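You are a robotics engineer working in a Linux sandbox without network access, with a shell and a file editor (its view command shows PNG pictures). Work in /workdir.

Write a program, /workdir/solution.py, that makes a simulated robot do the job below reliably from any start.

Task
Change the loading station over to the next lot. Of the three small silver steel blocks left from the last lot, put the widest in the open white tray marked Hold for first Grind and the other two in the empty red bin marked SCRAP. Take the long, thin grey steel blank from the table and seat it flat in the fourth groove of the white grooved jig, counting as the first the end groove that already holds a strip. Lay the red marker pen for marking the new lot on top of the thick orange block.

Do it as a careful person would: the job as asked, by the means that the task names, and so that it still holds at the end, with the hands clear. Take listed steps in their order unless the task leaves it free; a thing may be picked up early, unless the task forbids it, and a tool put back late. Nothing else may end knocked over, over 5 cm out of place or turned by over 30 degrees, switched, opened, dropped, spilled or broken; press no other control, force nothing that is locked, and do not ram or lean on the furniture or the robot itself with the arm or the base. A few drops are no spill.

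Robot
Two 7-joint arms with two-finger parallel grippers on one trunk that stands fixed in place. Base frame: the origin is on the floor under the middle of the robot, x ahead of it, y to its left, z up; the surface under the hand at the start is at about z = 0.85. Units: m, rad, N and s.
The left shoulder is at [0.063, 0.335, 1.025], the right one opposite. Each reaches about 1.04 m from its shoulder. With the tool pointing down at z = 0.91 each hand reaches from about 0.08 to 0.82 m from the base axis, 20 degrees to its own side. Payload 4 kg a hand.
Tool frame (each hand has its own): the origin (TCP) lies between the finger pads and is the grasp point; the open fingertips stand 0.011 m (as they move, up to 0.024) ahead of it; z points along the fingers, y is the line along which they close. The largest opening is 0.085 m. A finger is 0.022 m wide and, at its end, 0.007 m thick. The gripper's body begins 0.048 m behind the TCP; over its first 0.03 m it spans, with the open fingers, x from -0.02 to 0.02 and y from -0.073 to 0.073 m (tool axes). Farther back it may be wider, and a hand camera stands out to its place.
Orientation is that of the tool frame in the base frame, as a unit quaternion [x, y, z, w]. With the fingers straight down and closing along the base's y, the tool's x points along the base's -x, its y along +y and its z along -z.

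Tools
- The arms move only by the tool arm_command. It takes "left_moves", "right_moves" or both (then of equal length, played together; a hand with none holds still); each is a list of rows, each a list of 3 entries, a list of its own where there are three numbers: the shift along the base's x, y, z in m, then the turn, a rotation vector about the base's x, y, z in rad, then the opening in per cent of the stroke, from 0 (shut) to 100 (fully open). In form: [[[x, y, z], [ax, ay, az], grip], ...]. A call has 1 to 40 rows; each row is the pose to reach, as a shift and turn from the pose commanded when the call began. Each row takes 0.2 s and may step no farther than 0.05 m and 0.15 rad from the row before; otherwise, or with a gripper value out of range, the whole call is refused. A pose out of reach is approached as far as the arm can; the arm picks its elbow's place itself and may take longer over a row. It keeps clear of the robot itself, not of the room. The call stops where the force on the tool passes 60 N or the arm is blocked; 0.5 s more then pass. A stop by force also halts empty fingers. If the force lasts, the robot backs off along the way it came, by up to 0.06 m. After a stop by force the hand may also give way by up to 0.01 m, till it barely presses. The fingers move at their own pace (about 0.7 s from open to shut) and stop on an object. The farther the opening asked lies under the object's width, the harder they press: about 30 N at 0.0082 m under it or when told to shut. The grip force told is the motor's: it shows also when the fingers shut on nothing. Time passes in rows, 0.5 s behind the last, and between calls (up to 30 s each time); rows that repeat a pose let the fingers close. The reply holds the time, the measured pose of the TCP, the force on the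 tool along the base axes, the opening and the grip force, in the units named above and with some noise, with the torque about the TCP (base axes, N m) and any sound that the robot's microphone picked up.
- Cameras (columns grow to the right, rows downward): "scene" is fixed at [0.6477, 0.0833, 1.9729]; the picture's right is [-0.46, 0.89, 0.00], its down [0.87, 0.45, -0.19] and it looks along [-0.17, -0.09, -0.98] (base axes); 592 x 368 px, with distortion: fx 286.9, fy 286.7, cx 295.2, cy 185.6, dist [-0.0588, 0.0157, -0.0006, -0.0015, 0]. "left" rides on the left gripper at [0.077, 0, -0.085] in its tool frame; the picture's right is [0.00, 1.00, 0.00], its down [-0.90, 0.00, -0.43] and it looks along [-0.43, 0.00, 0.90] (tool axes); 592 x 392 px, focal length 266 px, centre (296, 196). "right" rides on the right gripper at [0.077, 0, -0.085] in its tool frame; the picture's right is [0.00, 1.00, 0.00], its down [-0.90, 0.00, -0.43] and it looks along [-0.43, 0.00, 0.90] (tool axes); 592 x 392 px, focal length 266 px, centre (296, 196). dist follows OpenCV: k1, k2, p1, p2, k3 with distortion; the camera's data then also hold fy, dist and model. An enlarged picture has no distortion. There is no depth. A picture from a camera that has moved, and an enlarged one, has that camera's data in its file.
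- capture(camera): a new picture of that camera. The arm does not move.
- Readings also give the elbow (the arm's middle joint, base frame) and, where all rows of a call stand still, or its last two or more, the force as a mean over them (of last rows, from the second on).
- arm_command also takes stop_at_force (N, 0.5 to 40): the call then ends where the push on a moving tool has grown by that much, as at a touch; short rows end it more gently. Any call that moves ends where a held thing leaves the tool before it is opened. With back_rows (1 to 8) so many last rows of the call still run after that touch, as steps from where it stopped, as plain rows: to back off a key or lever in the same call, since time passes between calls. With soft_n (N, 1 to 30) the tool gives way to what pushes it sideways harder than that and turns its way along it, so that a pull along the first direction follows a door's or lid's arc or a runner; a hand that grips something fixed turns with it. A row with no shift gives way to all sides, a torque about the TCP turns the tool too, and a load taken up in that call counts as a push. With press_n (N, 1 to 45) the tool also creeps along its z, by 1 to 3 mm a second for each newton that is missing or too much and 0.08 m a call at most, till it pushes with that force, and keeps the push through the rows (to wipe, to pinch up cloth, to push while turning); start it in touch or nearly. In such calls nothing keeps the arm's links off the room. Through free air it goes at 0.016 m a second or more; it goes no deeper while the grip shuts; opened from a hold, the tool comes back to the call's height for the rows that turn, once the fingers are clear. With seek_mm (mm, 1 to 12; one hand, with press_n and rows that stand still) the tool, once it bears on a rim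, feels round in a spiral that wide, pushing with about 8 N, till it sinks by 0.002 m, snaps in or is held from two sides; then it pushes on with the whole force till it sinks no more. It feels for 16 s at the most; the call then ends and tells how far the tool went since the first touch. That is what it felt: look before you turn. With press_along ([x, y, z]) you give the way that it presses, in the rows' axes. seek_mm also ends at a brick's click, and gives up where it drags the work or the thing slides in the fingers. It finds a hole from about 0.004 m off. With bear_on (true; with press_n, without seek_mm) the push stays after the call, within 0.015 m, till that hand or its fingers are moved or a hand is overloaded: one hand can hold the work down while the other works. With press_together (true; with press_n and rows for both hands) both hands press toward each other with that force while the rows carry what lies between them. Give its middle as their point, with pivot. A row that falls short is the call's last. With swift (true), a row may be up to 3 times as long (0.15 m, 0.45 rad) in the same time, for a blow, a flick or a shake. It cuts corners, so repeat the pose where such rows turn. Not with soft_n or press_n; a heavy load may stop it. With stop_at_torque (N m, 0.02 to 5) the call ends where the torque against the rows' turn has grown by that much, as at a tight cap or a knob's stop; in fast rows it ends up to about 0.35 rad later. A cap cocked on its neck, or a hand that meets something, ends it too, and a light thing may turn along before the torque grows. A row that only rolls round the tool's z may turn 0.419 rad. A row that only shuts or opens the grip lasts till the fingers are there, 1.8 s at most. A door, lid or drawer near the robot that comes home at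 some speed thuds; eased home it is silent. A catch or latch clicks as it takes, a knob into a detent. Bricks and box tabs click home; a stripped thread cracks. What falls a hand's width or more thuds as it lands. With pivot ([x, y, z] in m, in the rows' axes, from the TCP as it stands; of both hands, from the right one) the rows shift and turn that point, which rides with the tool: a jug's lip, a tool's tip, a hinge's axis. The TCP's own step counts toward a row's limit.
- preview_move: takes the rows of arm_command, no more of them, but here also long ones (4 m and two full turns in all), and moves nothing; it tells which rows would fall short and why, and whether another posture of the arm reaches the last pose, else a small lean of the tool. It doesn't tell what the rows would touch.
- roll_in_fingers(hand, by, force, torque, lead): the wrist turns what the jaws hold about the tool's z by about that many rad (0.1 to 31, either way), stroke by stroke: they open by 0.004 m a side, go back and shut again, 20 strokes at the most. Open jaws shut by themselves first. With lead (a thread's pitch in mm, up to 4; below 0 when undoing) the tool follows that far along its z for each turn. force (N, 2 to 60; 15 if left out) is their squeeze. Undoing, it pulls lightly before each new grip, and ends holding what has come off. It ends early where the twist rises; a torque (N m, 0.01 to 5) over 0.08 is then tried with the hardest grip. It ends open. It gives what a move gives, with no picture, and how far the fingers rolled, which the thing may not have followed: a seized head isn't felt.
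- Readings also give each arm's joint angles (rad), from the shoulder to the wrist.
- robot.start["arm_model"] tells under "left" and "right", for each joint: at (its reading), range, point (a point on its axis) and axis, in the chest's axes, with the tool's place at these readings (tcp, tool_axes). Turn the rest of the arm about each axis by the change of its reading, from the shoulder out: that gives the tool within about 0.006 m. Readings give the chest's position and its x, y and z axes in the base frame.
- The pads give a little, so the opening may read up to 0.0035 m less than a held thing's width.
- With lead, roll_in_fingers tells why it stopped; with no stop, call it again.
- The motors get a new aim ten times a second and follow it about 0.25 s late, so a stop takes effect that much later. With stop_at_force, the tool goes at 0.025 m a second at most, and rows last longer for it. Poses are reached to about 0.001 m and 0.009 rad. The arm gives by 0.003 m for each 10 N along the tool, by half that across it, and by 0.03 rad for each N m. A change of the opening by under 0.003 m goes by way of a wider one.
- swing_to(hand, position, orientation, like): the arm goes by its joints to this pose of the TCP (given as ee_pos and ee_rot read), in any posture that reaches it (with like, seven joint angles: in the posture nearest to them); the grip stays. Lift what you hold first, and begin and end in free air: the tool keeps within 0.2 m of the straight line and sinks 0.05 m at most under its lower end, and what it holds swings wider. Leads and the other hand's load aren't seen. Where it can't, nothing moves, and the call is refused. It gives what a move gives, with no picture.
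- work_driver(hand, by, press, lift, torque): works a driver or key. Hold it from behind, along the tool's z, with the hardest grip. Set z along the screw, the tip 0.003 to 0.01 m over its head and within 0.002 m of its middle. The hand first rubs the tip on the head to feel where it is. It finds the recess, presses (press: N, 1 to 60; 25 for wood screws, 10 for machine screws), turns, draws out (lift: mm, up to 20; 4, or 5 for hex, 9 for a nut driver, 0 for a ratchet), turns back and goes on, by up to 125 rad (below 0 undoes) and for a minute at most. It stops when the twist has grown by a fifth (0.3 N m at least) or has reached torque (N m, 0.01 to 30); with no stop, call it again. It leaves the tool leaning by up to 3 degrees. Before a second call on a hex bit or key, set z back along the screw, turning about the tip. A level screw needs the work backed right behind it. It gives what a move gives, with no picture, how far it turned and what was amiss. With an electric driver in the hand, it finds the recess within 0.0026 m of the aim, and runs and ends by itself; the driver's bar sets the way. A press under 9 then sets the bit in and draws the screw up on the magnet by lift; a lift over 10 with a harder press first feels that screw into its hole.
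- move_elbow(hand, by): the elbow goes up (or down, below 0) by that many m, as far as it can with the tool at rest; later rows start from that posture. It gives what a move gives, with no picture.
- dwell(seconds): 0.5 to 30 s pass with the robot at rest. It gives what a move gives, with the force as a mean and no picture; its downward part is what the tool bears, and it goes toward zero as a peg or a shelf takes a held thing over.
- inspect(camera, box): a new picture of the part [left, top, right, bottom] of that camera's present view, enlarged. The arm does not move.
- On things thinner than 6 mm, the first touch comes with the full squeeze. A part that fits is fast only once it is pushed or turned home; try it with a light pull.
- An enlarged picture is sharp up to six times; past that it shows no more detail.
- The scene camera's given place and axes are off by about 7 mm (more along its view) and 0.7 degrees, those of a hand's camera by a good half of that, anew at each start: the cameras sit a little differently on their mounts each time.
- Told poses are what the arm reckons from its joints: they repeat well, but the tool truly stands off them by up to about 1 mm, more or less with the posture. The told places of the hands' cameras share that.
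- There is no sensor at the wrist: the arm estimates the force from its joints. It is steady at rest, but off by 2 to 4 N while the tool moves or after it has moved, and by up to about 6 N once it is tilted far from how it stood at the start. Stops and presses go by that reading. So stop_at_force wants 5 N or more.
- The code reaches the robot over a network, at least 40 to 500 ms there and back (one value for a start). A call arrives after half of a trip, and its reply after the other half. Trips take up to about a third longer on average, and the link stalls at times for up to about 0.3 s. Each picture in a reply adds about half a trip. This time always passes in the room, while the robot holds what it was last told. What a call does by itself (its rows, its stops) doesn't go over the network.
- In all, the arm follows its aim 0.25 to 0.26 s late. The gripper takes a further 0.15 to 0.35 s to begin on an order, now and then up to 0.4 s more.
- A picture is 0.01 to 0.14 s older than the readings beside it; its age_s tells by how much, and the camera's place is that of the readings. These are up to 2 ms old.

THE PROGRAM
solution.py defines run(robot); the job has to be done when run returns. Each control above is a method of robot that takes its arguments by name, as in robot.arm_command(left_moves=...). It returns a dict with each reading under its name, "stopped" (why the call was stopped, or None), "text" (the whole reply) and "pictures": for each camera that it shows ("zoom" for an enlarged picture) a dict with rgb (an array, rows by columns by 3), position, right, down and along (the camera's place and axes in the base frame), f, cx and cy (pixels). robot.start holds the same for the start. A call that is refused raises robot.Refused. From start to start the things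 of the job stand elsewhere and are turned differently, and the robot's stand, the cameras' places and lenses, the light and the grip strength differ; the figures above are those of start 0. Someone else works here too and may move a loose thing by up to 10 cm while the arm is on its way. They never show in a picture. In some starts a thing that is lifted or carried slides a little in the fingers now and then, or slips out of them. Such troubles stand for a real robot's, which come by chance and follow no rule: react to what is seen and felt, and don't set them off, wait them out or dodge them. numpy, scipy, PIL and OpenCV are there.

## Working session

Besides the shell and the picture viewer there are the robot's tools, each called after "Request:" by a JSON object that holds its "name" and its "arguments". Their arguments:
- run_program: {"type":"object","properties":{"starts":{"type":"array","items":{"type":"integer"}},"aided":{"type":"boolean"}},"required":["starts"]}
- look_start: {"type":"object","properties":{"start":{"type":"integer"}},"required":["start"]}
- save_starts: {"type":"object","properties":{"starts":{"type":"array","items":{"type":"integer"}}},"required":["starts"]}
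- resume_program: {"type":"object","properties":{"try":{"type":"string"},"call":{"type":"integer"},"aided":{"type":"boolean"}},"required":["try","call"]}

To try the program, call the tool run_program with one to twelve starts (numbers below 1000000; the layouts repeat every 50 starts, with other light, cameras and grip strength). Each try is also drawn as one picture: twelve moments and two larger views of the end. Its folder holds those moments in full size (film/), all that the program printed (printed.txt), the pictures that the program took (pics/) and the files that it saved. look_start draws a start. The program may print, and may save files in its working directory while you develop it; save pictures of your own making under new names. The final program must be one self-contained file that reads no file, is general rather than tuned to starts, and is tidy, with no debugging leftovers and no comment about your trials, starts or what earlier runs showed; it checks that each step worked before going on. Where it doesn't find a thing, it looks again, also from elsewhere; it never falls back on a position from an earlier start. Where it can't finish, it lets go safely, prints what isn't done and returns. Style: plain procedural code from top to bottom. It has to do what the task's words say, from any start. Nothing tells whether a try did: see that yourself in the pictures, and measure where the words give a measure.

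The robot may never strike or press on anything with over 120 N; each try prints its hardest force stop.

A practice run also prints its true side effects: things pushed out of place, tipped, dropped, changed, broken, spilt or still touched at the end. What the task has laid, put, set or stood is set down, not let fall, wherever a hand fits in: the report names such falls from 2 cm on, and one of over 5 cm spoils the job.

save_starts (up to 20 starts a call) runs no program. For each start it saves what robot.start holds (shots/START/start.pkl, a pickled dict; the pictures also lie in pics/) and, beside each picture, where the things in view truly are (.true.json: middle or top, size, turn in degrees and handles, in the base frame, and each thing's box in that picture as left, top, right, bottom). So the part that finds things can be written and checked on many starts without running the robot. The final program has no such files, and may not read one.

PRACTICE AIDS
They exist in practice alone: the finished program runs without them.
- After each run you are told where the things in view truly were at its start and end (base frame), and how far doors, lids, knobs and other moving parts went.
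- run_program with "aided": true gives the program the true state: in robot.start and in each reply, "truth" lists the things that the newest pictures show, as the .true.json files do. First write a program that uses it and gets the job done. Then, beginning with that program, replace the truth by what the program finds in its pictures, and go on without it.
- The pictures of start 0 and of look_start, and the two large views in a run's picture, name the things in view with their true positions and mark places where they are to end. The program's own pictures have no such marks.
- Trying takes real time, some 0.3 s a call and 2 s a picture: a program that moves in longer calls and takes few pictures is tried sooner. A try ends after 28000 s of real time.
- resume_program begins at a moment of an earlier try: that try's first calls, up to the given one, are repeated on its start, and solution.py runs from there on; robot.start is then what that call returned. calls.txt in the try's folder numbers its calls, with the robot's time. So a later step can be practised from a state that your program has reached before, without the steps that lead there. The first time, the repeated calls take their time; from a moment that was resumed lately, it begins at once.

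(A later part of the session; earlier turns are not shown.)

```bash
cd /workdir && cut -c1-260 runs/020_start5/say.txt
```

```text
#1 PIC 3 right wide_views:
#2 5.8 l move/travel/park 15r g100 [0.3, 0.6005, 1.0836] F [0.3, 1.1, 0.0] gap 0.0853 0.0 j [-0.3, 0.1, 0.7, 1.6, -0.1, 1.4, 2.6] 
#3 7.8 r move/travel/go_over 7r g100 [0.4864, -0.178, 1.0495] F [0.4, -1.1, -1.4] gap 0.0853 0.1 j [0.1, 0.4, -0.4, 1.4, 0.1, 1.4, 2.7] 
#4 PIC 4 right calibrate_hand:
#5 15.3 r move/travel/go_over 28r g100 [0.4859, -0.1181, 1.0505] F [-0.2, -1.2, -0.2] gap 0.0853 0.1 j [0.6, 0.4, 0.2, 1.3, -0.1, 1.4, -0.4] 
#6 PIC 5 right calibrate_hand:
   CAL right True [ 0.8  1.3 -9.7 -1.2 -1.3 -0.8] err 0.8,-0.3mm -0.0deg
#7 20.2 r move/travel/park 15r g100 [0.2998, -0.6001, 1.0838] F [2.7, 0.9, 0.2] gap 0.0853 0.1 j [-0.2, 0.1, 0.7, 1.6, -0.1, 1.4, 1.0] 
#8 25.4 l move/travel/go_over 22r g100 [0.4722, -0.16, 1.0489] F [0.0, 0.0, 1.1] gap 0.0853 0.1 j [0.8, 0.7, -0.2, 0.8, 0.1, 1.5, 2.2] 
#9 PIC 6 left calibrate_hand:
#10 32.7 l move/travel/go_over 28r g100 [0.4875, -0.1162, 1.0501] F [1.9, -0.6, 0.7] gap 0.0853 0.1 j [0.9, 0.8, 0.4, 0.6, -0.3, 1.7, -0.7] 
#11 PIC 7 left calibrate_hand:
   CAL left True [-2.  -1.2 -1.4  5.8  0.2  0.7] err -0.9,-0.8mm -0.0deg
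#12 38.9 l move/travel/park 21r g100 [0.2991, 0.6006, 1.084] F [-1.2, 0.1, -0.2] gap 0.0853 0.1 j [0.1, 0.2, 1.2, 1.6, -0.2, 1.4, 1.1] 
#13 42.9 l SWING [0.2991, 0.6008, 1.0836] F [0.1, 1.5, 1.8] gap 0.0853 0.0 j [-1.0, 0.1, -0.1, 1.6, 0.0, 1.4, 0.8] 
#14 46.7 r move/travel/go_over 16r g100 [0.6551, -0.2071, 1.0488] F [-0.3, -2.2, -0.7] gap 0.0853 0.1 j [0.4, 0.8, 0.5, 0.7, -0.3, 1.7, -0.1] 
#15 PIC 8 right look_closely:['bin']
   seen ['bin'] on table 0.6s: 0.95 bin [0.675, -0.193, 4.633] err -0.8,0.4mm 0.4deg | 0.52 bin [0.666, -0.308, 1.495] err 114.6,1.5mm 0.6deg | 0.42 bin [0.566, -0.294, 3.05] err 108.9,-100.3mm 89.8deg
#16 51.3 r move/travel/park 16r g100 [0.3001, -0.5999, 1.0847] F [1.3, -0.6, -0.1] gap 0.0853 0.2 j [-0.2, 0.1, 0.8, 1.6, -0.1, 1.4, 1.0] 
#17 55.3 l move/travel/go_over 17r g100 [0.505, 0.043, 1.0342] F [-2.9, 0.7, 2.3] gap 0.0853 0.1 j [0.2, 0.6, -0.7, 1.1, 0.4, 1.5, 0.7] 
#18 PIC 9 left look_closely:['orange block']
   seen ['orange block'] on table 0.1s: 0.85 orange block [0.508, 0.041, -0.002] err -0.6,-0.4mm -0.1deg | 0.23 orange block [0.591, 0.045, 0.003] err 82.2,3.8mm 0.2deg
#19 59.4 l move/travel/go_over 15r g100 [0.7457, 0.2851, 1.0343] F [1.7, 1.2, 3.5] gap 0.0853 0.1 j [-0.0, 0.9, -0.3, 0.5, 0.3, 1.6, -0.2] 
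#20 PIC 10 left look_closely:['tray']
   seen ['tray'] on table 0.4s: 0.71 tray [0.733, 0.266, 1.163] err 0.3,-0.2mm -0.4deg | 0.45 tray [0.759, 0.327, 1.159] err -66.0,0.2mm -0.6deg | 0.40 tray [0.754, 0.208, 2.734] err 45.0,41.5mm 89.6deg
#21 65.3 l move/travel/go_over 24r g100 [0.7129, 0.2672, 1.0349] F [-1.1, 1.6, 1.3] gap 0.0853 0.0 j [0.1, 0.8, 0.1, 0.7, -0.1, 1.5, -2.8] 
#22 PIC 11 left look_closely:['tray']
   seen ['tray'] on table 0.4s: 0.86 tray [0.732, 0.265, 1.163] err 1.3,-0.7mm -0.3deg | 0.42 tray [0.712, 0.219, 1.164] err 51.6,-1.0mm -0.3deg | 0.39 tray [0.754, 0.316, 1.161] err -54.2,-0.3mm -0.5deg
#23 74.5 l move/travel/go_over 40r g100 [0.5703, 0.2306, 1.0509] F [1.1, 0.8, 1.5] gap 0.0853 0.1 j [-0.3, 0.7, -1.0, 1.2, 0.6, 1.5, 1.4] 
#24 76.7 l move/travel/go_over 8r g100 [0.5461, 0.2221, 1.0539] F [-0.1, 0.0, 2.5] gap 0.0853 0.1 j [-0.3, 0.7, -1.2, 1.2, 0.7, 1.6, 2.2] 
#25 PIC 12 left find:['block 20']
   seen ['marker'] on table 0.9s: 
   seen ['block 20'] on table 1.4s: 0.54 block 20 [0.536, 0.213, 2.542] err 0.4,1.5mm 0.6deg | 0.23 block 10 [0.413, 0.327, 1.057] err 304.8,529.0mm 43.5deg | 0.21 block 5 [0.545, 0.222, 2.513] err -404.1,-97.4mm -73.0deg
#26 87.5 l move/travel/go_over 40r g100 [0.5364, 0.2142, 0.9912] F [-1.6, 1.9, 3.0] gap 0.0853 0.0 j [0.2, 0.5, -0.1, 1.4, 0.0, 1.2, -2.2] 
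#27 89.3 l move/travel/go_over 6r g100 [0.5355, 0.213, 0.9828] F [-0.6, 1.7, 1.4] gap 0.0853 0.1 j [0.3, 0.5, 0.1, 1.4, -0.0, 1.2, -2.7] 
#28 PIC 13 left look_closely:['block 20']
   seen ['block 20'] on table 0.7s: 0.87 block 20 [0.536, 0.214, 2.542] err 0.2,0.8mm 0.6deg | 0.34 block 5 [0.565, 0.125, 0.157] err -361.4,-7.8mm -28.0deg | 0.32 block 5 [0.539, 0.227, 2.551] err -402.2,-105.0mm -70.8deg
#29 92.5 l move/travel/pick_up 4r g42 [0.5368, 0.2141, 0.904] F [1.4, 3.3, -0.9] gap 0.0364 0.1 j [0.3, 0.6, 0.1, 1.6, -0.1, 1.0, -2.7] 
#30 93.5 l pick_up/do_step/run 2r g42 [0.5368, 0.2139, 0.9043] F [1.0, 2.1, -0.2] gap 0.0364 0.1 j [0.3, 0.6, 0.1, 1.6, -0.1, 1.0, -2.7] 
#31 94.3 l move/pick_up/do_step 1r g42 [0.5369, 0.2133, 0.9034] F [-0.8, 1.9, 0.1] gap 0.0364 0.0 j [0.3, 0.6, 0.1, 1.6, -0.0, 1.0, -2.7] 
#32 97.7 l <genexpr>/lower/pick_up 14r g42 [0.5358, 0.2135, 0.8757] F [-2.3, -0.6, 3.7] gap 0.0364 0.0 j [0.3, 0.6, 0.1, 1.6, -0.1, 0.9, -2.7] 
#33 99.3 l pick_up/do_step/run 2r g0 [0.5358, 0.2134, 0.8759] F [-1.4, 0.5, 3.6] gap 0.0202 20.9 j [0.3, 0.6, 0.1, 1.6, -0.1, 0.9, -2.7] 
#34 100.7 l move/pick_up/do_step 4r g0 [0.5367, 0.2139, 0.9023] F [-0.3, 0.3, 1.3] gap 0.0202 21.1 j [0.3, 0.6, 0.1, 1.6, -0.1, 1.0, -2.7] 
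#35 102.9 l move/travel/go_over 8r g0 [0.7117, 0.2673, 1.0341] F [0.7, 0.4, -1.4] gap 0.0202 21.4 j [0.1, 0.8, 0.1, 0.8, -0.1, 1.5, -2.8] 
#36 PIC 14 left look_closely:['tray']
   seen ['tray'] on table 0.4s: 0.87 tray [0.732, 0.265, 1.162] err 1.1,-0.9mm -0.4deg | 0.37 tray [0.712, 0.218, 1.166] err 52.2,-1.2mm -0.2deg | 0.30 tray [0.777, 0.369, 1.157] err -111.6,0.2mm -0.7deg
#37 105.2 l move/travel/set_down 5r g0 [0.7056, 0.2537, 0.9503] F [-1.0, 0.0, 2.0] gap 0.0202 20.6 j [0.2, 0.9, 0.2, 0.7, -0.1, 1.5, -2.8] 
#38 106.0 l move/set_down/put_in 1r g0 [0.7053, 0.2554, 0.9517] F [-2.3, 0.1, 0.4] gap 0.0202 21.0 j [0.2, 0.9, 0.2, 0.7, -0.1, 1.5, -2.8] 
#39 109.2 l <genexpr>/lower/set_down 13r g0 [0.7057, 0.2553, 0.889] F [0.1, 2.0, 1.4] gap 0.0202 21.1 j [0.2, 1.0, 0.2, 0.8, -0.1, 1.4, -2.8] 
#40 111.7 l <genexpr>/lower/set_down 12r g0 [0.7053, 0.255, 0.8803] F [0.0, 1.3, 1.1] gap 0.0202 20.7 j [0.2, 1.0, 0.2, 0.9, -0.1, 1.3, -2.8] ['stopped in row 10 (left hand): the force on the tool changed by as muc']
#41 113.1 l let_go/set_down/put_in 2r g33 [0.7053, 0.255, 0.8803] F [0.2, 1.0, 0.5] gap 0.0281 0.1 j [0.2, 1.0, 0.2, 0.9, -0.1, 1.3, -2.8] 
#42 114.3 l move/set_down/put_in 3r g33 [0.7053, 0.2547, 0.8995] F [0.4, 0.0, 0.1] gap 0.0281 0.1 j [0.2, 0.9, 0.2, 0.8, -0.1, 1.4, -2.8] 
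#43 115.4 l move/set_down/put_in 2r g33 [0.7057, 0.2548, 0.9506] F [-0.1, 0.6, 0.1] gap 0.0281 0.0 j [0.2, 0.9, 0.2, 0.7, -0.1, 1.5, -2.8] 
#44 117.9 l move/travel/go_over 5r g100 [0.7118, 0.2674, 1.0353] F [-0.4, 0.8, 1.5] gap 0.0853 0.0 j [0.2, 0.8, 0.2, 0.8, -0.1, 1.5, -2.8] 
#45 PIC 15 left look_closely:['tray']
   seen ['tray'] on table 0.5s: 0.93 tray [0.732, 0.265, 1.163] err 1.1,-0.7mm -0.4deg | 0.47 tray [0.712, 0.219, 1.163] err 51.7,-1.1mm -0.3deg | 0.36 tray [0.777, 0.37, 1.161] err -113.2,0.1mm -0.5deg
   RESULT put_in True
#46 122.3 l move/travel/park 16r g100 [0.2997, 0.6003, 1.0839] F [0.1, 0.2, 1.2] gap 0.085 0.1 j [-0.6, 0.1, 0.3, 1.6, -0.0, 1.4, -1.0] 
#47 128.6 r move/travel/go_over 28r g100 [0.3252, -0.1767, 1.0537] F [0.2, -1.2, 0.5] gap 0.0853 0.0 j [0.6, 0.0, 0.0, 1.8, -0.0, 1.3, 2.6] 
#48 PIC 16 right find:['block 10', 'block 5']
   seen ['marker'] on table 0.6s: 
   seen ['block 10', 'block 5'] on table 1.2s: 0.68 block 5 [0.281, -0.099, 0.676] err -0.2,0.4mm 1.7deg | 0.61 block 10 [0.277, -0.268, 0.314] err 0.5,-0.4mm 1.0deg | 0.27 block 5 [0.25, -0.357, 1.352] err 180.4,187.2mm 40.5deg
#49 135.5 r move/travel/go_over 22r g100 [0.2809, -0.0991, 0.9831] F [-1.4, -2.3, -1.5] gap 0.0853 0.0 j [0.8, 0.1, -0.0, 2.0, 0.0, 1.1, -0.1] 
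#50 PIC 17 right look_closely:['block 10', 'block 5']
   seen ['block 10', 'block 5'] on table 0.8s: 0.78 block 5 [0.282, -0.099, 0.657] err -0.6,0.8mm 0.6deg | 0.41 block 10 [0.251, 0.008, 1.576] err 56.8,271.8mm 73.3deg | 0.28 block 5 [0.27, -0.108, 0.652] err 14.6,0.8mm 0.4deg
#51 138.8 r move/travel/pick_up 4r g25 [0.2822, -0.0998, 0.9048] F [0.7, -0.5, -0.9] gap 0.0209 0.0 j [0.8, 0.2, 0.0, 2.1, -0.0, 0.8, -0.1] 
#52 139.8 r pick_up/do_step/run 2r g25 [0.2822, -0.0997, 0.9051] F [0.8, -0.6, -1.2] gap 0.0209 0.0 j [0.8, 0.2, 0.0, 2.1, -0.0, 0.8, -0.1] 
#53 140.6 r move/pick_up/do_step 1r g25 [0.2823, -0.0994, 0.9024] F [0.6, -0.9, -1.0] gap 0.0209 0.0 j [0.8, 0.2, 0.0, 2.1, -0.0, 0.8, -0.1] 
#54 143.9 r <genexpr>/lower/pick_up 14r g25 [0.2813, -0.099, 0.8767] F [0.4, -0.7, -1.0] gap 0.0209 0.1 j [0.8, 0.3, 0.0, 2.2, -0.0, 0.7, -0.1] 
#55 145.5 r pick_up/do_step/run 2r g0 [0.2813, -0.0989, 0.8767] F [0.3, -0.5, -1.2] gap 0.0047 18.8 j [0.8, 0.3, 0.0, 2.2, -0.0, 0.7, -0.1] 
#56 146.9 r move/pick_up/do_step 4r g0 [0.2825, -0.0993, 0.9011] F [-0.6, -1.3, -3.1] gap 0.0047 18.6 j [0.8, 0.2, 0.0, 2.1, -0.0, 0.8, -0.1] 
#57 152.0 r move/travel/go_over 22r g0 [0.6754, -0.1932, 1.0498] F [0.9, -1.7, 0.1] gap 0.0047 18.3 j [0.2, 0.9, -0.3, 0.5, 0.2, 1.8, 2.8] 
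#58 PIC 18 right look_closely:['bin']
   seen ['bin'] on table 0.5s: 0.82 bin [0.674, -0.193, 4.644] err -1.0,-1.3mm 1.1deg | 0.28 bin [0.662, -0.347, 1.473] err 153.5,0.7mm -0.6deg | 0.00 bin [0.616, -0.06, 5.846] err -128.0,-70.0mm 70.0deg
#59 153.9 r move/travel/set_down 3r g0 [0.6653, -0.1923, 1.013] F [0.1, -1.1, -0.2] gap 0.0047 19.0 j [0.1, 0.8, -0.3, 0.7, 0.2, 1.6, 2.8] 
#60 154.7 r move/set_down/put_in 1r g0 [0.6661, -0.1926, 1.014] F [0.0, -0.7, -0.3] gap 0.0047 18.6 j [0.1, 0.8, -0.3, 0.7, 0.2, 1.6, 2.8] 
#61 160.3 r <genexpr>/lower/set_down 25r g0 [0.6662, -0.1923, 0.8894] F [0.1, -1.5, -0.3] gap 0.0047 18.1 j [0.1, 0.9, -0.3, 1.0, 0.2, 1.3, 2.7] 
#62 162.7 r <genexpr>/lower/set_down 12r g0 [0.6664, -0.192, 0.8834] F [-0.5, -0.5, -0.7] gap 0.0047 19.2 j [0.1, 0.9, -0.3, 1.0, 0.2, 1.3, 2.7] ['stopped in row 9 (right hand): the force on the tool changed by as muc']
#63 164.1 r let_go/set_down/put_in 2r g15 [0.6652, -0.1921, 0.8834] F [0.0, -0.8, -1.4] gap 0.013 0.1 j [0.1, 0.9, -0.3, 1.0, 0.2, 1.2, 2.7] 
#64 165.3 r move/set_down/put_in 3r g15 [0.666, -0.1924, 0.8995] F [0.7, -1.1, -0.5] gap 0.013 0.0 j [0.1, 0.9, -0.3, 1.0, 0.2, 1.3, 2.7] 
#65 167.2 r move/set_down/put_in 3r g15 [0.6664, -0.1923, 1.0127] F [0.2, -0.6, -0.7] gap 0.013 0.1 j [0.1, 0.8, -0.3, 0.7, 0.2, 1.6, 2.8] 
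#66 169.3 r move/travel/go_over 3r g100 [0.6736, -0.193, 1.0503] F [0.2, -2.1, -0.1] gap 0.0853 0.1 j [0.1, 0.9, -0.3, 0.5, 0.2, 1.8, 2.8] 
#67 PIC 19 right look_closely:['bin']
   seen ['bin'] on table 0.5s: 0.86 bin [0.676, -0.193, 4.635] err -0.7,0.8mm 0.5deg | 0.40 bin [0.622, -0.124, 9.36] err -65.2,-59.1mm -88.7deg | 0.32 bin [0.666, -0.308, 7.757] err 114.5,0.8mm -0.6deg
   RESULT put_in True
#68 173.6 r move/travel/go_over 11r g100 [0.3248, -0.1767, 1.0541] F [0.2, -1.4, 0.2] gap 0.0853 0.1 j [0.0, 0.0, -0.5, 1.8, 0.0, 1.3, 2.6] 
#69 PIC 20 right find:['block 10', 'block 5']
   seen ['marker'] on table 0.7s: 
   seen ['block 10', 'block 5'] on table 1.3s: 0.61 block 10 [0.277, -0.268, 0.314] err 0.5,-0.3mm 1.0deg | 0.33 block 5 [0.252, -0.329, 1.323] err -403.9,-165.2mm 79.8deg | 0.25 block 5 [0.25, -0.286, 1.438] err -408.5,-122.6mm 86.4deg
#70 181.3 r move/travel/go_over 25r g100 [0.2768, -0.2673, 0.9827] F [0.7, -0.4, 0.5] gap 0.0853 0.1 j [-0.2, -0.1, -0.4, 2.2, -0.1, 1.1, 0.1] 
#71 PIC 21 right look_closely:['block 10', 'block 5']
   seen ['block 10', 'block 5'] on table 0.8s: 0.73 block 10 [0.277, -0.268, 0.3] err 0.8,-0.3mm 0.2deg | 0.44 block 5 [0.253, -0.216, 1.576] err -410.2,-52.3mm -85.7deg | 0.37 block 10 [0.264, -0.273, 0.385] err -13.2,-1.0mm 5.1deg
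#72 184.6 r move/travel/pick_up 4r g31 [0.2768, -0.2686, 0.9039] F [0.3, -1.9, 0.2] gap 0.0256 0.0 j [-0.2, 0.0, -0.4, 2.4, 0.0, 0.7, -0.0] 
#73 185.6 r pick_up/do_step/run 2r g31 [0.2768, -0.2687, 0.904] F [0.3, -1.6, 0.0] gap 0.0256 0.1 j [-0.2, 0.0, -0.4, 2.4, 0.0, 0.7, -0.0] 
#74 186.4 r move/pick_up/do_step 1r g31 [0.2769, -0.2678, 0.904] F [0.6, -1.7, -0.1] gap 0.0256 0.0 j [-0.2, 0.0, -0.4, 2.4, 0.0, 0.7, 0.0] 
#75 190.0 r <genexpr>/lower/pick_up 15r g31 [0.2767, -0.2674, 0.8761] F [0.3, 0.3, -0.3] gap 0.0256 0.0 j [-0.1, 0.1, -0.4, 2.4, 0.1, 0.6, -0.1] 
#76 191.4 r pick_up/do_step/run 2r g0 [0.2767, -0.2674, 0.8761] F [0.4, 0.1, -0.2] gap 0.0101 20.7 j [-0.1, 0.1, -0.4, 2.4, 0.1, 0.6, -0.1] 
#77 192.8 r move/pick_up/do_step 4r g0 [0.2777, -0.2684, 0.9014] F [0.6, 0.2, 0.9] gap 0.0101 20.9 j [-0.1, 0.1, -0.4, 2.4, 0.0, 0.7, -0.0] 
#78 198.6 r move/travel/go_over 25r g0 [0.676, -0.1933, 1.0488] F [-0.1, 0.3, -1.4] gap 0.0101 20.4 j [0.1, 0.9, -0.7, 0.5, 0.6, 1.8, 2.7] 
#79 PIC 22 right look_closely:['bin']
   seen ['bin'] on table 0.5s: 0.80 bin [0.674, -0.193, 4.642] err -1.0,-0.7mm 1.0deg | 0.32 bin [0.663, -0.346, 4.632] err 152.7,1.5mm 0.4deg | 0.31 bin [0.709, -0.319, 2.076] err 121.3,44.4mm 34.0deg
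#80 200.7 r move/travel/set_down 4r g0 [0.6687, -0.1523, 1.0141] F [0.5, -2.8, -0.7] gap 0.0101 20.7 j [0.1, 1.0, -0.7, 0.6, 0.6, 1.7, 2.6] 
#81 201.7 r move/set_down/put_in 1r g0 [0.6693, -0.1529, 1.0134] F [0.4, -2.8, -0.4] gap 0.0101 20.4 j [0.1, 0.9, -0.7, 0.6, 0.6, 1.7, 2.6] 
#82 207.3 r <genexpr>/lower/set_down 25r g0 [0.6693, -0.1527, 0.8894] F [0.7, -1.8, -0.5] gap 0.0101 20.7 j [0.0, 1.0, -0.7, 0.9, 0.6, 1.4, 2.5] 
#83 209.9 r <genexpr>/lower/set_down 12r g0 [0.6696, -0.1523, 0.8816] F [-0.4, -1.6, 0.2] gap 0.0101 21.0 j [0.0, 1.0, -0.7, 0.9, 0.6, 1.4, 2.5] ['stopped in row 10 (right hand): the force on the tool changed by as mu']
#84 211.5 r let_go/set_down/put_in 2r g21 [0.6696, -0.1523, 0.8816] F [0.0, -1.5, -0.5] gap 0.018 0.0 j [0.0, 1.0, -0.7, 0.9, 0.6, 1.4, 2.5] 
#85 212.7 r move/set_down/put_in 3r g21 [0.669, -0.1529, 0.8998] F [0.3, -0.6, -1.6] gap 0.018 0.1 j [0.0, 1.0, -0.7, 0.9, 0.6, 1.4, 2.5] 
#86 213.8 r move/set_down/put_in 3r g21 [0.6684, -0.1526, 1.0128] F [0.1, -1.2, -1.4] gap 0.018 0.1 j [0.1, 0.9, -0.7, 0.6, 0.6, 1.7, 2.6] 
#87 216.4 r move/travel/go_over 4r g100 [0.675, -0.1934, 1.0497] F [0.5, -0.9, -0.9] gap 0.085 0.1 j [0.1, 0.9, -0.7, 0.5, 0.6, 1.8, 2.7] 
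#88 PIC 23 right look_closely:['bin']
   seen ['bin'] on table 0.4s: 0.88 bin [0.676, -0.193, 4.635] err -1.1,1.2mm 0.6deg | 0.37 bin [0.789, -0.122, 6.197] err -82.0,107.2mm -89.9deg | 0.26 bin [0.686, -0.104, 4.619] err -90.7,2.7mm -0.4deg
   RESULT put_in True
#89 220.8 r move/travel/park 16r g100 [0.2994, -0.5993, 1.0839] F [2.1, 0.0, -0.3] gap 0.085 0.1 j [-1.2, 0.1, -0.5, 1.6, 0.1, 1.4, 2.4] 
#90 229.5 l move/travel/go_over 40r g100 [0.3425, 0.1656, 1.0555] F [1.3, 2.0, 1.0] gap 0.085 0.0 j [0.2, 0.1, -0.3, 1.8, 0.0, 1.3, 2.4] 
#91 230.6 l move/travel/go_over 3r g100 [0.3453, 0.1435, 1.0544] F [-0.3, -0.2, 1.0] gap 0.085 0.1 j [0.2, 0.1, -0.4, 1.7, 0.0, 1.3, 2.5] 
#92 PIC 24 left find:['blank']
   seen ['marker'] on table 0.9s: 0.93 marker [0.34, 0.16, -0.004] err -0.4,-0.1mm -0.2deg | 0.48 marker [0.302, 0.16, 3.143] err -38.2,0.1mm 0.1deg | 0.47 marker [0.428, 0.157, 3.096] err 87.7,-2.8mm -2.6deg
   seen ['blank'] on table 4.3s: 0.51 blank [0.378, 0.27, 1.05] err -0.9,0.2mm 0.2deg | 0.28 blank [0.359, 0.236, 1.05] err -40.3,0.4mm 0.2deg | 0.25 blank [0.33, 0.138, 0.343] err -139.9,-24.7mm -40.3deg
#93 238.9 l move/travel/park 15r g100 [0.2998, 0.6005, 1.0832] F [-0.3, 0.8, 2.0] gap 0.085 0.1 j [-0.5, 0.1, 0.4, 1.6, -0.0, 1.4, 2.5] 
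#94 244.8 r move/travel/go_over 24r g100 [0.3698, 0.2544, 0.974] F [1.0, -0.4, 0.1] gap 0.085 0.0 j [0.8, 0.9, -0.7, 0.9, 0.6, 1.4, -0.3] 
#95 PIC 25 right look_closely:['blank']
   seen ['blank'] on table 1.8s: 0.83 blank [0.38, 0.271, 1.044] err -0.0,-0.9mm -0.2deg | 0.20 blank [0.387, 0.284, 1.044] err 14.9,-0.8mm -0.2deg | 0.18 blank [0.4, 0.251, 1.51] err -6.7,-27.8mm 26.5deg
#96 249.2 r move/travel/pick_up 4r g33 [0.378, 0.266, 0.9046] F [1.5, -1.3, -0.7] gap 0.0277 0.0 j [0.8, 0.9, -0.7, 1.2, 0.7, 1.0, -0.5] 
#97 250.2 r pick_up/do_step/run 2r g33 [0.3779, 0.2662, 0.9046] F [1.7, -1.5, -0.7] gap 0.0277 0.0 j [0.8, 0.9, -0.7, 1.2, 0.7, 1.0, -0.5] 
#98 251.1 r move/pick_up/do_step 1r g33 [0.3779, 0.2677, 0.9046] F [2.0, -1.4, -0.9] gap 0.0277 0.0 j [0.8, 0.9, -0.7, 1.2, 0.7, 1.0, -0.5] 
#99 255.6 r <genexpr>/lower/pick_up 18r g33 [0.3779, 0.2668, 0.8761] F [2.0, -1.5, -0.4] gap 0.0277 0.0 j [0.8, 0.9, -0.7, 1.2, 0.7, 0.9, -0.5] ['stopped in row 18 (right hand): the force on the tool changed by as mu']
#100 256.4 r pick_up/do_step/run 1r g33 [0.3779, 0.267, 0.8761] F [1.9, -1.1, 1.1] gap 0.0277 0.1 j [0.8, 0.9, -0.7, 1.2, 0.7, 0.9, -0.5] 
#101 258.2 r pick_up/do_step/run 2r g8 [0.3775, 0.267, 0.8766] F [1.3, -1.6, 2.5] gap 0.0119 12.4 j [0.8, 0.9, -0.7, 1.2, 0.7, 0.9, -0.5] 
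#102 259.6 r move/pick_up/do_step 4r g8 [0.3774, 0.2668, 0.8995] F [1.3, -1.9, -1.7] gap 0.0119 12.2 j [0.8, 0.9, -0.7, 1.2, 0.7, 1.0, -0.5] 
#103 264.0 r move/travel/go_over 19r g8 [0.4831, -0.127, 1.037] F [1.8, -1.4, 0.0] gap 0.005 0.1 j [-0.2, 0.8, -1.4, 1.4, 0.8, 1.6, 2.0] ['stopped in row 19 (right hand): the held thing left the tool; the comm']
   TROUBLE RuntimeError('it slipped out of the fingers')
#104 267.6 r move/travel/park 15r g8 [0.3, -0.5996, 1.0838] F [0.0, 1.1, 0.4] gap 0.005 0.1 j [-1.8, 0.7, -1.7, 1.6, 0.6, 1.7, 1.8] 
#105 272.3 r SWING [0.3004, -0.599, 1.0841] F [-0.5, 0.4, -2.1] gap 0.005 0.1 j [-1.0, 0.1, -0.2, 1.6, 0.0, 1.4, 2.5] 
#106 277.1 r move/travel/go_over 15r g100 [0.4825, -0.1271, 1.0541] F [-0.5, -0.8, -0.7] gap 0.085 0.1 j [-0.0, 0.5, -0.7, 1.3, 0.3, 1.5, 2.4] 
#107 PIC 26 right find:['blank']
   seen ['marker'] on table 0.6s: 
   seen ['blank'] on table 3.1s: 0.19 blank [0.364, -0.1, 1.571] err 131.9,-2.3mm -75.0deg | 0.14 blank [0.358, -0.112, 1.565] err 134.4,11.0mm -75.3deg | 0.14 blank [0.364, -0.124, 1.565] err 125.8,21.5mm -75.3deg
   seen ['blank'] on jig 5.9s: 0.33 blank [0.502, -0.139, 2.871] err -11.0,0.3mm -0.5deg | 0.27 blank [0.485, -0.067, 3.142] err 24.0,-65.1mm 15.0deg | 0.15 blank [0.394, -0.218, 1.571] err 72.3,103.8mm -75.0deg
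   seen ['blank'] on orange block 4.3s: 
   seen ['blank'] on tray 4.4s: 
   seen ['blank'] on bin 4.5s: 
#108 298.7 r move/travel/go_over 5r g100 [0.5021, -0.1394, 1.0319] F [-0.6, -0.9, -0.1] gap 0.085 0.0 j [0.0, 0.5, -0.7, 1.3, 0.3, 1.4, 2.2] 
#109 PIC 27 right look_closely:['blank']
   seen ['blank'] on jig 3.7s: 0.48 blank [0.498, -0.138, 2.874] err -7.6,0.0mm -0.3deg | 0.22 blank [0.577, -0.092, 1.574] err -71.8,-64.8mm -74.8deg | 0.16 blank [0.519, -0.021, 0.172] err 3.3,-118.7mm 24.8deg
#110 304.1 r move/travel/go_over 5r g100 [0.4851, -0.1363, 1.0249] F [-0.9, -2.0, -0.7] gap 0.085 0.0 j [-0.0, 0.5, -0.7, 1.4, 0.3, 1.4, 2.4] 
#111 PIC 28 right blank_is_seated:
   jig err 1.1,-0.4mm -0.0deg
#112 307.9 r move/travel/park 15r g100 [0.3, -0.6006, 1.0838] F [-0.8, -2.0, 0.5] gap 0.085 0.1 j [-1.0, 0.1, -0.1, 1.6, 0.0, 1.4, 2.5] 
#113 311.5 l move/travel/go_over 15r g100 [0.3854, 0.1928, 1.054] F [-0.4, 1.2, 1.2] gap 0.085 0.1 j [0.2, 0.1, -0.2, 1.7, 0.0, 1.3, 2.7] 
#114 PIC 29 left find:['marker']
   seen ['marker'] on table 0.8s: 0.93 marker [0.338, 0.161, -0.0] err -1.7,0.8mm -0.0deg | 0.43 marker [0.427, 0.157, 3.087] err 86.6,-2.7mm -3.1deg | 0.31 marker [0.351, 0.129, 0.579] err 10.7,-31.4mm 33.2deg
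#115 314.1 l move/travel/go_over 5r g100 [0.338, 0.1609, 0.9919] F [-0.3, 0.8, 1.6] gap 0.085 0.0 j [0.3, 0.1, -0.3, 1.9, 0.0, 1.1, 2.6] 
#116 PIC 30 left look_closely:['marker']
   seen ['marker'] on table 0.3s: 0.95 marker [0.34, 0.16, -0.0] err 0.1,0.3mm -0.0deg | 0.44 marker [0.429, 0.159, 3.111] err 88.9,-1.2mm -1.8deg | 0.33 marker [0.403, 0.126, 2.301] err 63.1,-34.4mm -48.2deg
#117 316.6 l move/travel/pick_up 4r g40 [0.34, 0.1609, 0.9039] F [0.2, 2.3, 1.6] gap 0.0335 0.0 j [0.3, 0.3, -0.3, 2.1, 0.1, 0.8, 2.5] 
#118 317.6 l pick_up/do_step/run 2r g40 [0.3401, 0.1606, 0.9043] F [1.1, 0.7, 1.5] gap 0.0335 0.0 j [0.3, 0.3, -0.3, 2.1, 0.1, 0.8, 2.5] 
#119 318.4 l move/pick_up/do_step 1r g40 [0.3397, 0.1607, 0.9033] F [-0.9, 1.1, 2.1] gap 0.0335 0.1 j [0.3, 0.3, -0.3, 2.1, 0.1, 0.8, 2.5] 
#120 321.8 l <genexpr>/lower/pick_up 14r g40 [0.3404, 0.1605, 0.8769] F [-1.6, 1.9, 1.1] gap 0.0335 0.1 j [0.3, 0.3, -0.3, 2.1, 0.1, 0.7, 2.5] 
#121 PIC 31 left pick_up:
#122 323.5 l pick_up/do_step/run 2r g0 [0.3404, 0.1604, 0.877] F [-0.2, 1.0, 2.5] gap 0.0166 20.2 j [0.3, 0.3, -0.3, 2.1, 0.1, 0.7, 2.5] 
#123 324.9 l move/pick_up/do_step 4r g0 [0.3404, 0.1603, 0.9004] F [1.1, 2.4, 1.4] gap 0.0166 21.1 j [0.3, 0.3, -0.3, 2.1, 0.1, 0.8, 2.5] 
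#124 328.5 l move/travel/go_over 15r g0 [0.5086, 0.0407, 1.0338] F [-1.6, 1.7, 0.7] gap 0.0166 20.6 j [0.6, 0.6, 0.0, 1.1, -0.0, 1.4, 1.0] 
#125 PIC 32 left look_closely:['orange block']
   seen ['orange block'] on table 0.1s: 0.79 orange block [0.509, 0.04, 0.0] err -0.5,-0.7mm 0.0deg | 0.23 orange block [0.44, 0.045, -0.013] err -69.2,4.0mm -0.7deg | 0.21 orange block [0.581, 0.045, -0.018] err 72.5,3.8mm -1.0deg
#126 PIC 33 left lay_on:orange block
#127 332.6 l move/travel/set_down 15r g0 [0.5083, 0.051, 0.9516] F [-0.8, 0.0, 1.2] gap 0.0166 21.1 j [0.4, 0.6, -0.3, 1.3, 0.2, 1.2, 2.4] 
#128 333.3 l move/set_down/lay_on 1r g0 [0.5082, 0.051, 0.9514] F [-0.3, 0.1, 1.5] gap 0.0166 20.4 j [0.4, 0.6, -0.3, 1.3, 0.2, 1.2, 2.4] 
#129 334.7 l <genexpr>/lower/set_down 4r g0 [0.5088, 0.0518, 0.9348] F [-0.9, 1.0, 0.9] gap 0.0166 20.9 j [0.4, 0.6, -0.3, 1.4, 0.2, 1.2, 2.4] 
#130 337.1 l <genexpr>/lower/set_down 12r g0 [0.5092, 0.0516, 0.9283] F [-0.8, 0.1, 0.1] gap 0.0166 20.3 j [0.4, 0.6, -0.3, 1.4, 0.2, 1.2, 2.4] ['stopped in row 9 (left hand): the force on the tool changed by as much']
#131 338.7 l let_go/set_down/lay_on 2r g29 [0.5083, 0.0515, 0.9284] F [0.4, 2.6, 0.7] gap 0.0245 0.1 j [0.4, 0.6, -0.3, 1.4, 0.2, 1.2, 2.4] 
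#132 339.9 l move/set_down/lay_on 3r g29 [0.5083, 0.0508, 0.9462] F [0.6, 2.0, 1.1] gap 0.0248 0.0 j [0.4, 0.6, -0.3, 1.4, 0.2, 1.2, 2.4] 
#133 340.7 l move/set_down/lay_on 1r g29 [0.5088, 0.0513, 0.9655] F [-0.9, -0.3, 0.3] gap 0.0245 0.0 j [0.4, 0.6, -0.3, 1.3, 0.2, 1.3, 2.4] 
#135 352.8 l move/travel/go_over 40r g100 [0.5087, 0.0408, 1.034] F [-1.0, 0.5, 0.8] gap 0.0853 0.1 j [1.0, 0.6, 0.8, 1.2, -0.4, 1.5, -1.8] 
#136 PIC 34 left look_closely:['orange block']
   seen ['orange block'] on table 0.1s: 0.69 orange block [0.508, 0.037, 0.027] err -0.6,-3.9mm 1.5deg | 0.23 orange block [0.593, 0.039, 0.051] err 84.1,-2.3mm 2.9deg
#137 361.7 l move/travel/go_over 40r g100 [0.5086, 0.0366, 1.0419] F [0.2, 1.3, 0.5] gap 0.0853 0.0 j [0.4, 0.6, -0.3, 1.1, 0.2, 1.5, 2.4] 
#138 PIC 35 left look_closely:['marker']
   seen ['marker'] on orange block 0.3s: 0.92 marker [0.507, 0.051, -0.008] err -1.1,0.7mm -0.5deg
   RESULT lay_on True
#139 366.4 l move/travel/park 18r g100 [0.2997, 0.6006, 1.084] F [0.2, 1.1, 2.9] gap 0.0853 0.0 j [-0.5, 0.1, 0.4, 1.6, -0.0, 1.4, 2.5] 
```

View /workdir/runs/020_start5/film.png

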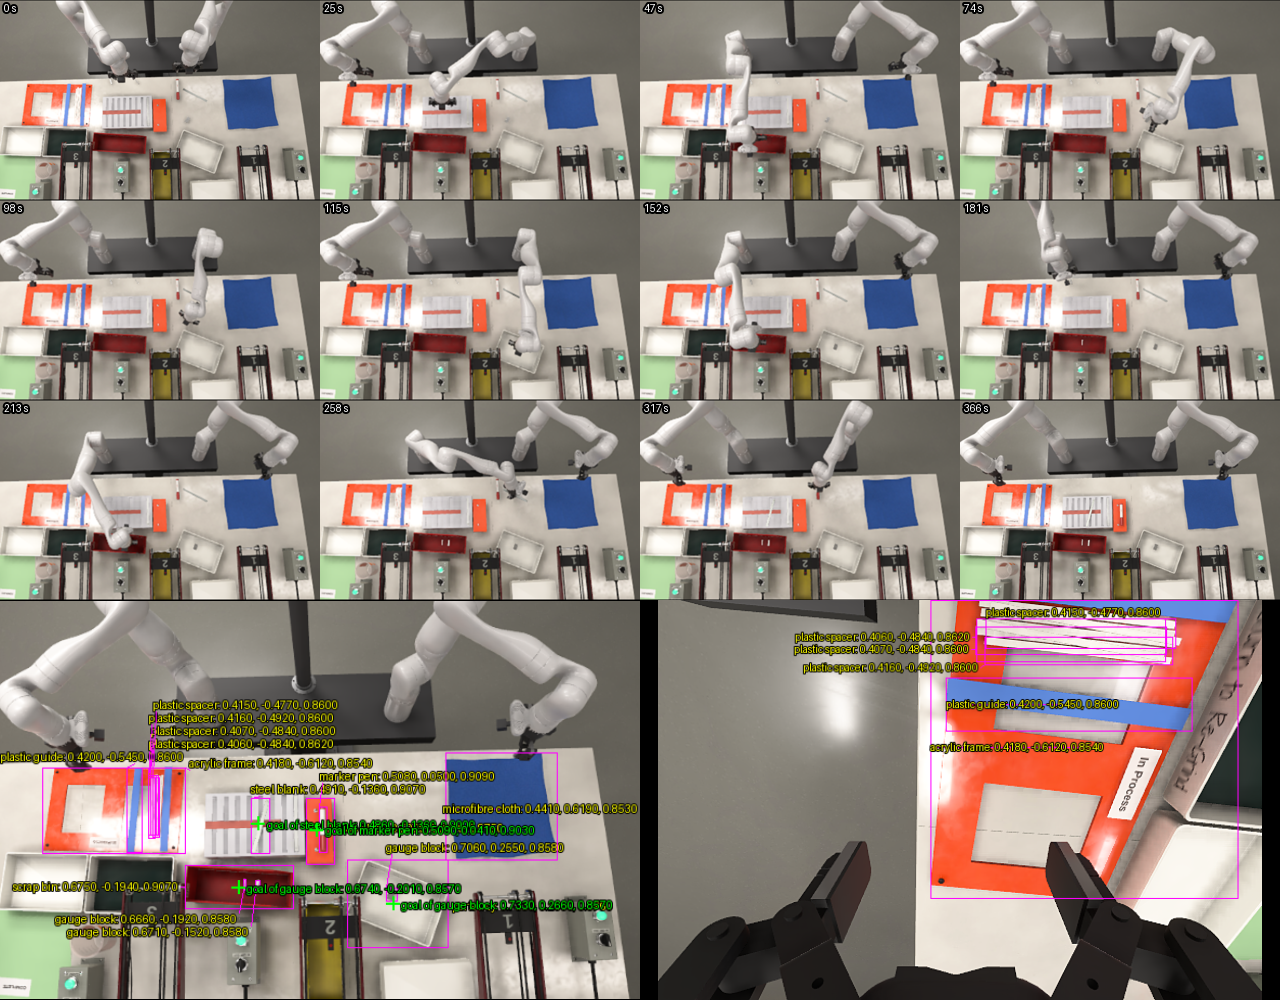

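```bash
cd /workdir && grep -n "TROUBLE\|RESULT\|MOVED" runs/020_start2/say.txt | head -30; awk '/find:\[.blank/{f=1} f' runs/020_start2/say.txt | cut -c1-250 | head -60
```

```text
85:   TROUBLE RuntimeError('it slipped out of the fingers')
117:   RESULT put_in True
146:   RESULT put_in True
174:   RESULT put_in True
204:   RESULT put_aside None
205:   TROUBLE RESULT seat_blank False
240:   RESULT put_aside None
241:   TROUBLE RESULT seat_blank False
270:   TROUBLE RuntimeError('it slipped out of the fingers')
305:   RESULT put_aside None
306:   TROUBLE RESULT seat_blank False
329:   TROUBLE RuntimeError('it slipped out of the fingers')
362:   RESULT put_aside None
363:   TROUBLE RESULT seat_blank False
395:   TROUBLE RuntimeError('the fingers did not close on it')
423:   TROUBLE RuntimeError('the fingers did not close on it')
448:   TROUBLE RuntimeError('the fingers did not close on it')
711:   RESULT lay_on True
#129 PIC 38 left find:['blank']
   seen ['marker'] on table 0.9s: 0.87 marker [0.458, 0.156, 5.457] err -0.4,1.7mm -0.3deg | 0.53 marker [0.52, 0.095, 2.391] err 87.0,5.3mm 4.0deg | 0.31 marker [0.393, 0.227, 5.459] err -96.6,2.2mm -0.2deg
   seen ['blank'] on table 3.9s: 0.76 blank [0.339, 0.004, 1.783] err -0.9,0.9mm 0.2deg | 0.31 blank [0.391, 0.072, 3.025] err -56.8,66.1mm 71.3deg | 0.22 blank [0.469, 0.134, 2.109] err -101.2,155.7mm 18.8deg
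#130 387.0 l move/travel/park 15r g100 [0.2995, 0.6004, 1.0836] F [-0.4, -0.5, -0.4] gap 0.0852 0.0 j [-1.2, 0.1, -0.4, 1.6, 0.1, 1.4, 2.4] 
#131 391.6 r move/travel/go_over 18r g100 [0.3391, 0.0038, 0.9756] F [-1.7, 0.4, -0.5] gap 0.0852 0.1 j [-1.6, -0.5, -2.1, 1.6, -0.5, 1.3, 1.4] 
#132 PIC 39 right look_closely:['blank']
   seen ['blank'] on table 1.7s: 0.80 blank [0.336, 0.003, 1.789] err 0.0,-1.9mm 0.5deg | 0.21 blank [0.312, -0.015, 1.318] err 12.6,-28.8mm -26.5deg | 0.17 blank [0.298, -0.002, 1.466] err -3.8,-40.2mm -18.0deg
#133 396.4 r move/travel/pick_up 5r g33 [0.337, -0.0015, 0.9043] F [-0.1, 2.2, 1.1] gap 0.0284 0.1 j [-1.9, -0.5, -2.2, 1.9, -0.8, 1.0, 1.9] 
#134 397.7 r pick_up/do_step/run 2r g33 [0.3371, -0.0015, 0.9045] F [-0.3, 1.4, 0.3] gap 0.0284 0.1 j [-1.9, -0.5, -2.2, 1.9, -0.8, 1.0, 1.9] 
#135 398.9 r move/pick_up/do_step 1r g33 [0.3372, -0.0016, 0.9044] F [-0.7, 1.3, -0.3] gap 0.0284 0.1 j [-1.9, -0.5, -2.2, 1.9, -0.8, 1.0, 1.9] 
#136 403.5 r <genexpr>/lower/pick_up 18r g33 [0.3368, -0.001, 0.8756] F [0.2, 1.8, 0.7] gap 0.0284 0.1 j [-1.9, -0.6, -2.3, 2.0, -0.9, 0.9, 2.0] ['stopped in row 18 (right hand): the force on the tool changed by as mu']
#137 404.6 r pick_up/do_step/run 1r g33 [0.337, -0.0011, 0.8756] F [-1.3, 3.5, 2.6] gap 0.0288 0.6 j [-1.9, -0.6, -2.3, 2.0, -0.9, 0.9, 2.0] 
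#138 406.8 r pick_up/do_step/run 2r g8 [0.3372, -0.0014, 0.8761] F [-1.6, 2.2, 4.6] gap 0.012 18.2 j [-1.9, -0.6, -2.3, 2.0, -0.9, 0.9, 2.0] 
#139 408.5 r move/pick_up/do_step 4r g8 [0.3361, -0.0019, 0.8997] F [0.4, 0.2, -1.8] gap 0.012 18.5 j [-1.9, -0.5, -2.3, 1.9, -0.9, 1.0, 1.9] 
#140 412.4 r move/travel/go_over 14r g8 [0.5366, -0.1853, 1.0396] F [-0.6, 1.0, -0.8] gap 0.012 18.1 j [-2.6, -0.5, -2.7, 1.3, -0.2, 1.4, 3.1] 
#141 PIC 40 right look_closely:['jig']
   seen ['jig'] on table 0.8s: 0.97 jig [0.535, -0.185, 0.003] err -1.1,0.8mm 0.2deg | 0.71 jig [0.535, -0.256, 0.003] err -0.9,-70.1mm 0.2deg | 0.44 jig [0.535, -0.305, 3.149] err -0.9,-118.6mm 0.5deg
#142 416.0 r move/travel/seat_blank 6r g8 [0.5687, -0.1672, 0.9577] F [-0.9, 1.8, 0.2] gap 0.012 17.7 j [-2.8, -0.9, -2.8, 0.9, -0.3, 1.7, 3.1] 
#143 PIC 41 right seat_blank:jig
   jig err -0.9,0.7mm 0.3deg
#144 421.5 r move/travel/set_down 18r g8 [0.3531, 0.0099, 0.9064] F [-0.5, 1.5, -0.1] gap 0.012 18.1 j [-2.0, -0.5, -2.4, 1.9, -0.8, 0.9, 1.6] 
#145 422.6 r move/set_down/put_aside 1r g8 [0.3511, 0.0105, 0.9058] F [-0.2, 0.7, -0.8] gap 0.012 18.1 j [-1.9, -0.5, -2.4, 1.9, -0.8, 0.9, 1.6] 
#146 424.4 r <genexpr>/lower/set_down 4r g8 [0.3524, 0.0098, 0.8858] F [-0.6, 1.8, 0.3] gap 0.012 18.0 j [-2.0, -0.5, -2.4, 2.0, -0.8, 0.8, 1.6] 
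#147 427.3 r <genexpr>/lower/set_down 12r g8 [0.3516, 0.0092, 0.8763] F [-0.8, 2.0, 1.1] gap 0.012 18.2 j [-2.0, -0.5, -2.5, 2.0, -0.9, 0.8, 1.7] ['stopped in row 10 (right hand): the force on the tool changed by as mu']
#148 429.1 r let_go/set_down/put_aside 2r g24 [0.3516, 0.0093, 0.8763] F [-0.9, 2.1, 0.4] gap 0.0196 0.2 j [-2.0, -0.5, -2.5, 2.0, -0.9, 0.8, 1.7] 
#149 430.6 r move/set_down/put_aside 3r g24 [0.3514, 0.0105, 0.8965] F [-1.9, 0.7, -2.7] gap 0.0196 0.0 j [-2.0, -0.5, -2.4, 1.9, -0.8, 0.8, 1.6] 
#150 431.8 r move/set_down/put_aside 1r g24 [0.3517, 0.01, 0.9163] F [0.7, 2.2, -2.1] gap 0.0196 0.1 j [-1.9, -0.4, -2.4, 1.9, -0.8, 0.9, 1.6] 
   RESULT put_aside None
   TROUBLE RESULT seat_blank False
#151 436.6 r move/travel/park 19r g24 [0.3003, -0.6002, 1.0834] F [-0.9, 2.3, 0.2] gap 0.0196 0.0 j [-3.1, -0.3, -1.8, 1.6, -0.3, 1.5, 2.8] 
#152 443.0 r SWING [0.3004, -0.6, 1.0831] F [-1.1, 1.2, 0.4] gap 0.0196 0.1 j [-1.0, 0.1, -0.2, 1.6, 0.0, 1.4, 2.4] 
#153 447.4 l move/travel/go_over 17r g100 [0.3513, 0.0158, 1.0546] F [-0.2, -0.2, 0.7] gap 0.0852 0.0 j [0.1, 0.5, -1.1, 1.5, 0.4, 1.5, 1.9] 
#154 PIC 42 left find:['blank']
   seen ['marker'] on table 0.9s: 0.84 marker [0.457, 0.156, 5.463] err -0.7,0.3mm 0.0deg | 0.43 marker [0.521, 0.1, 2.557] err 84.0,9.0mm 13.5deg | 0.33 marker [0.444, 0.122, 6.098] err 14.9,-31.7mm 36.4deg
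   seen ['blank'] on table 4.3s: 0.73 blank [0.353, 0.014, 1.58] err -0.1,0.4mm 0.5deg | 0.22 blank [0.298, -0.016, 1.492] err 29.9,-55.4mm -4.5deg | 0.22 blank [0.296, 0.157, 1.667] err -142.6,-56.7mm 5.5deg
   seen ['blank'] on jig 4.9s: 0.13 blank [0.534, -0.076, 3.142] err 90.2,181.4mm 90.0deg | 0.00 blank [0.537, -0.062, 2.912] err 75.9,184.2mm 76.8deg
   seen ['blank'] on orange block 4.3s: 
   seen ['blank'] on tray 4.4s: 
   seen ['blank'] on bin 4.3s: 
#155 472.5 l move/travel/park 17r g100 [0.2999, 0.6006, 1.0836] F [-1.0, 0.0, 0.1] gap 0.0852 0.1 j [-1.2, 0.1, -0.4, 1.6, 0.1, 1.4, 2.4] 
#156 478.5 r move/travel/go_over 18r g100 [0.3529, 0.0141, 0.9758] F [-1.2, 1.1, -1.3] gap 0.0848 0.0 j [0.3, 0.5, -0.8, 1.6, 0.4, 1.2, 0.4] 
#157 PIC 43 right look_closely:['blank']
   seen ['blank'] on table 1.4s: 0.84 blank [0.351, 0.014, 1.574] err 0.4,-1.7mm 0.2deg | 0.25 blank [0.33, -0.005, 1.126] err 19.3,-22.8mm -25.5deg | 0.22 blank [0.318, 0.017, 1.961] err -3.4,-35.1mm 22.3deg
#158 483.2 r move/travel/pick_up 5r g33 [0.3518, 0.009, 0.9048] F [-0.3, 0.8, -0.2] gap 0.028 0.1 j [0.1, 0.5, -0.9, 1.9, 0.4, 0.6, 0.5] 
#159 484.5 r pick_up/do_step/run 2r g33 [0.3518, 0.0092, 0.9047] F [-0.5, 0.9, 0.1] gap 0.028 0.1 j [0.1, 0.5, -0.9, 1.9, 0.4, 0.6, 0.5] 
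#160 485.6 r move/pick_up/do_step 1r g33 [0.3511, 0.0096, 0.9044] F [-1.3, 0.8, -1.6] gap 0.028 0.0 j [0.1, 0.5, -0.9, 1.9, 0.4, 0.6, 0.5] 
#161 490.1 r <genexpr>/lower/pick_up 18r g33 [0.3516, 0.0097, 0.8761] F [-0.3, 2.7, 1.0] gap 0.028 0.1 j [0.1, 0.6, -0.8, 2.0, 0.4, 0.6, 0.4] ['stopped in row 17 (right hand): the force on the tool changed by as mu']
#162 491.2 r pick_up/do_step/run 1r g33 [0.3518, 0.0095, 0.8761] F [0.3, 2.3, 2.9] gap 0.028 0.1 j [0.1, 0.6, -0.8, 2.0, 0.4, 0.6, 0.4] 
#163 493.3 r pick_up/do_step/run 2r g8 [0.351, 0.0097, 0.8763] F [-1.7, 2.0, 4.5] gap 0.012 20.5 j [0.1, 0.6, -0.8, 2.0, 0.4, 0.6, 0.4] 
#164 495.1 r move/pick_up/do_step 4r g8 [0.3512, 0.0087, 0.8999] F [-0.6, 1.4, -4.0] gap 0.012 19.8 j [0.1, 0.5, -0.9, 1.9, 0.4, 0.6, 0.5] 
#165 499.1 r move/travel/go_over 15r g8 [0.5357, -0.1855, 1.0394] F [-2.5, 1.5, -1.9] gap 0.012 20.5 j [-0.3, 0.8, -1.3, 1.2, 0.7, 1.6, 2.3] 
#166 PIC 44 right look_closely:['jig']
   seen ['jig'] on table 0.8s: 0.97 jig [0.535, -0.186, 0.004] err -1.1,0.4mm 0.2deg | 0.71 jig [0.535, -0.257, 0.004] err -0.8,-70.7mm 0.2deg | 0.47 jig [0.534, -0.305, 3.148] err -1.9,-119.1mm 0.3deg
#167 502.7 r move/travel/seat_blank 6r g8 [0.5684, -0.1671, 0.9572] F [-0.1, 0.8, 0.0] gap 0.012 20.4 j [-0.1, 1.1, -1.1, 0.9, 0.7, 1.8, 2.4] 
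#168 PIC 45 right seat_blank:jig
   jig err -0.7,0.2mm 0.2deg
#169 508.3 r move/travel/set_down 19r g8 [0.352, 0.0114, 0.9066] F [-1.5, 1.2, -0.2] gap 0.012 20.1 j [0.1, 0.5, -0.9, 1.9, 0.3, 0.7, 0.5] 
#170 509.4 r move/set_down/put_aside 1r g8 [0.3512, 0.0098, 0.9055] F [-0.7, 2.2, -1.4] gap 0.012 20.6 j [0.1, 0.5, -0.9, 1.9, 0.3, 0.6, 0.5] 
#171 511.4 r <genexpr>/lower/set_down 4r g8 [0.3526, 0.0108, 0.8865] F [-1.1, 1.5, -0.3] gap 0.012 20.3 j [0.1, 0.6, -0.8, 2.0, 0.4, 0.6, 0.5] 
#172 514.5 r <genexpr>/lower/set_down 13r g8 [0.352, 0.011, 0.8767] F [-0.7, 1.8, 0.9] gap 0.012 20.1 j [0.1, 0.6, -0.8, 2.0, 0.4, 0.6, 0.4] ['stopped in row 11 (right hand): the force on the tool changed by as mu']
```

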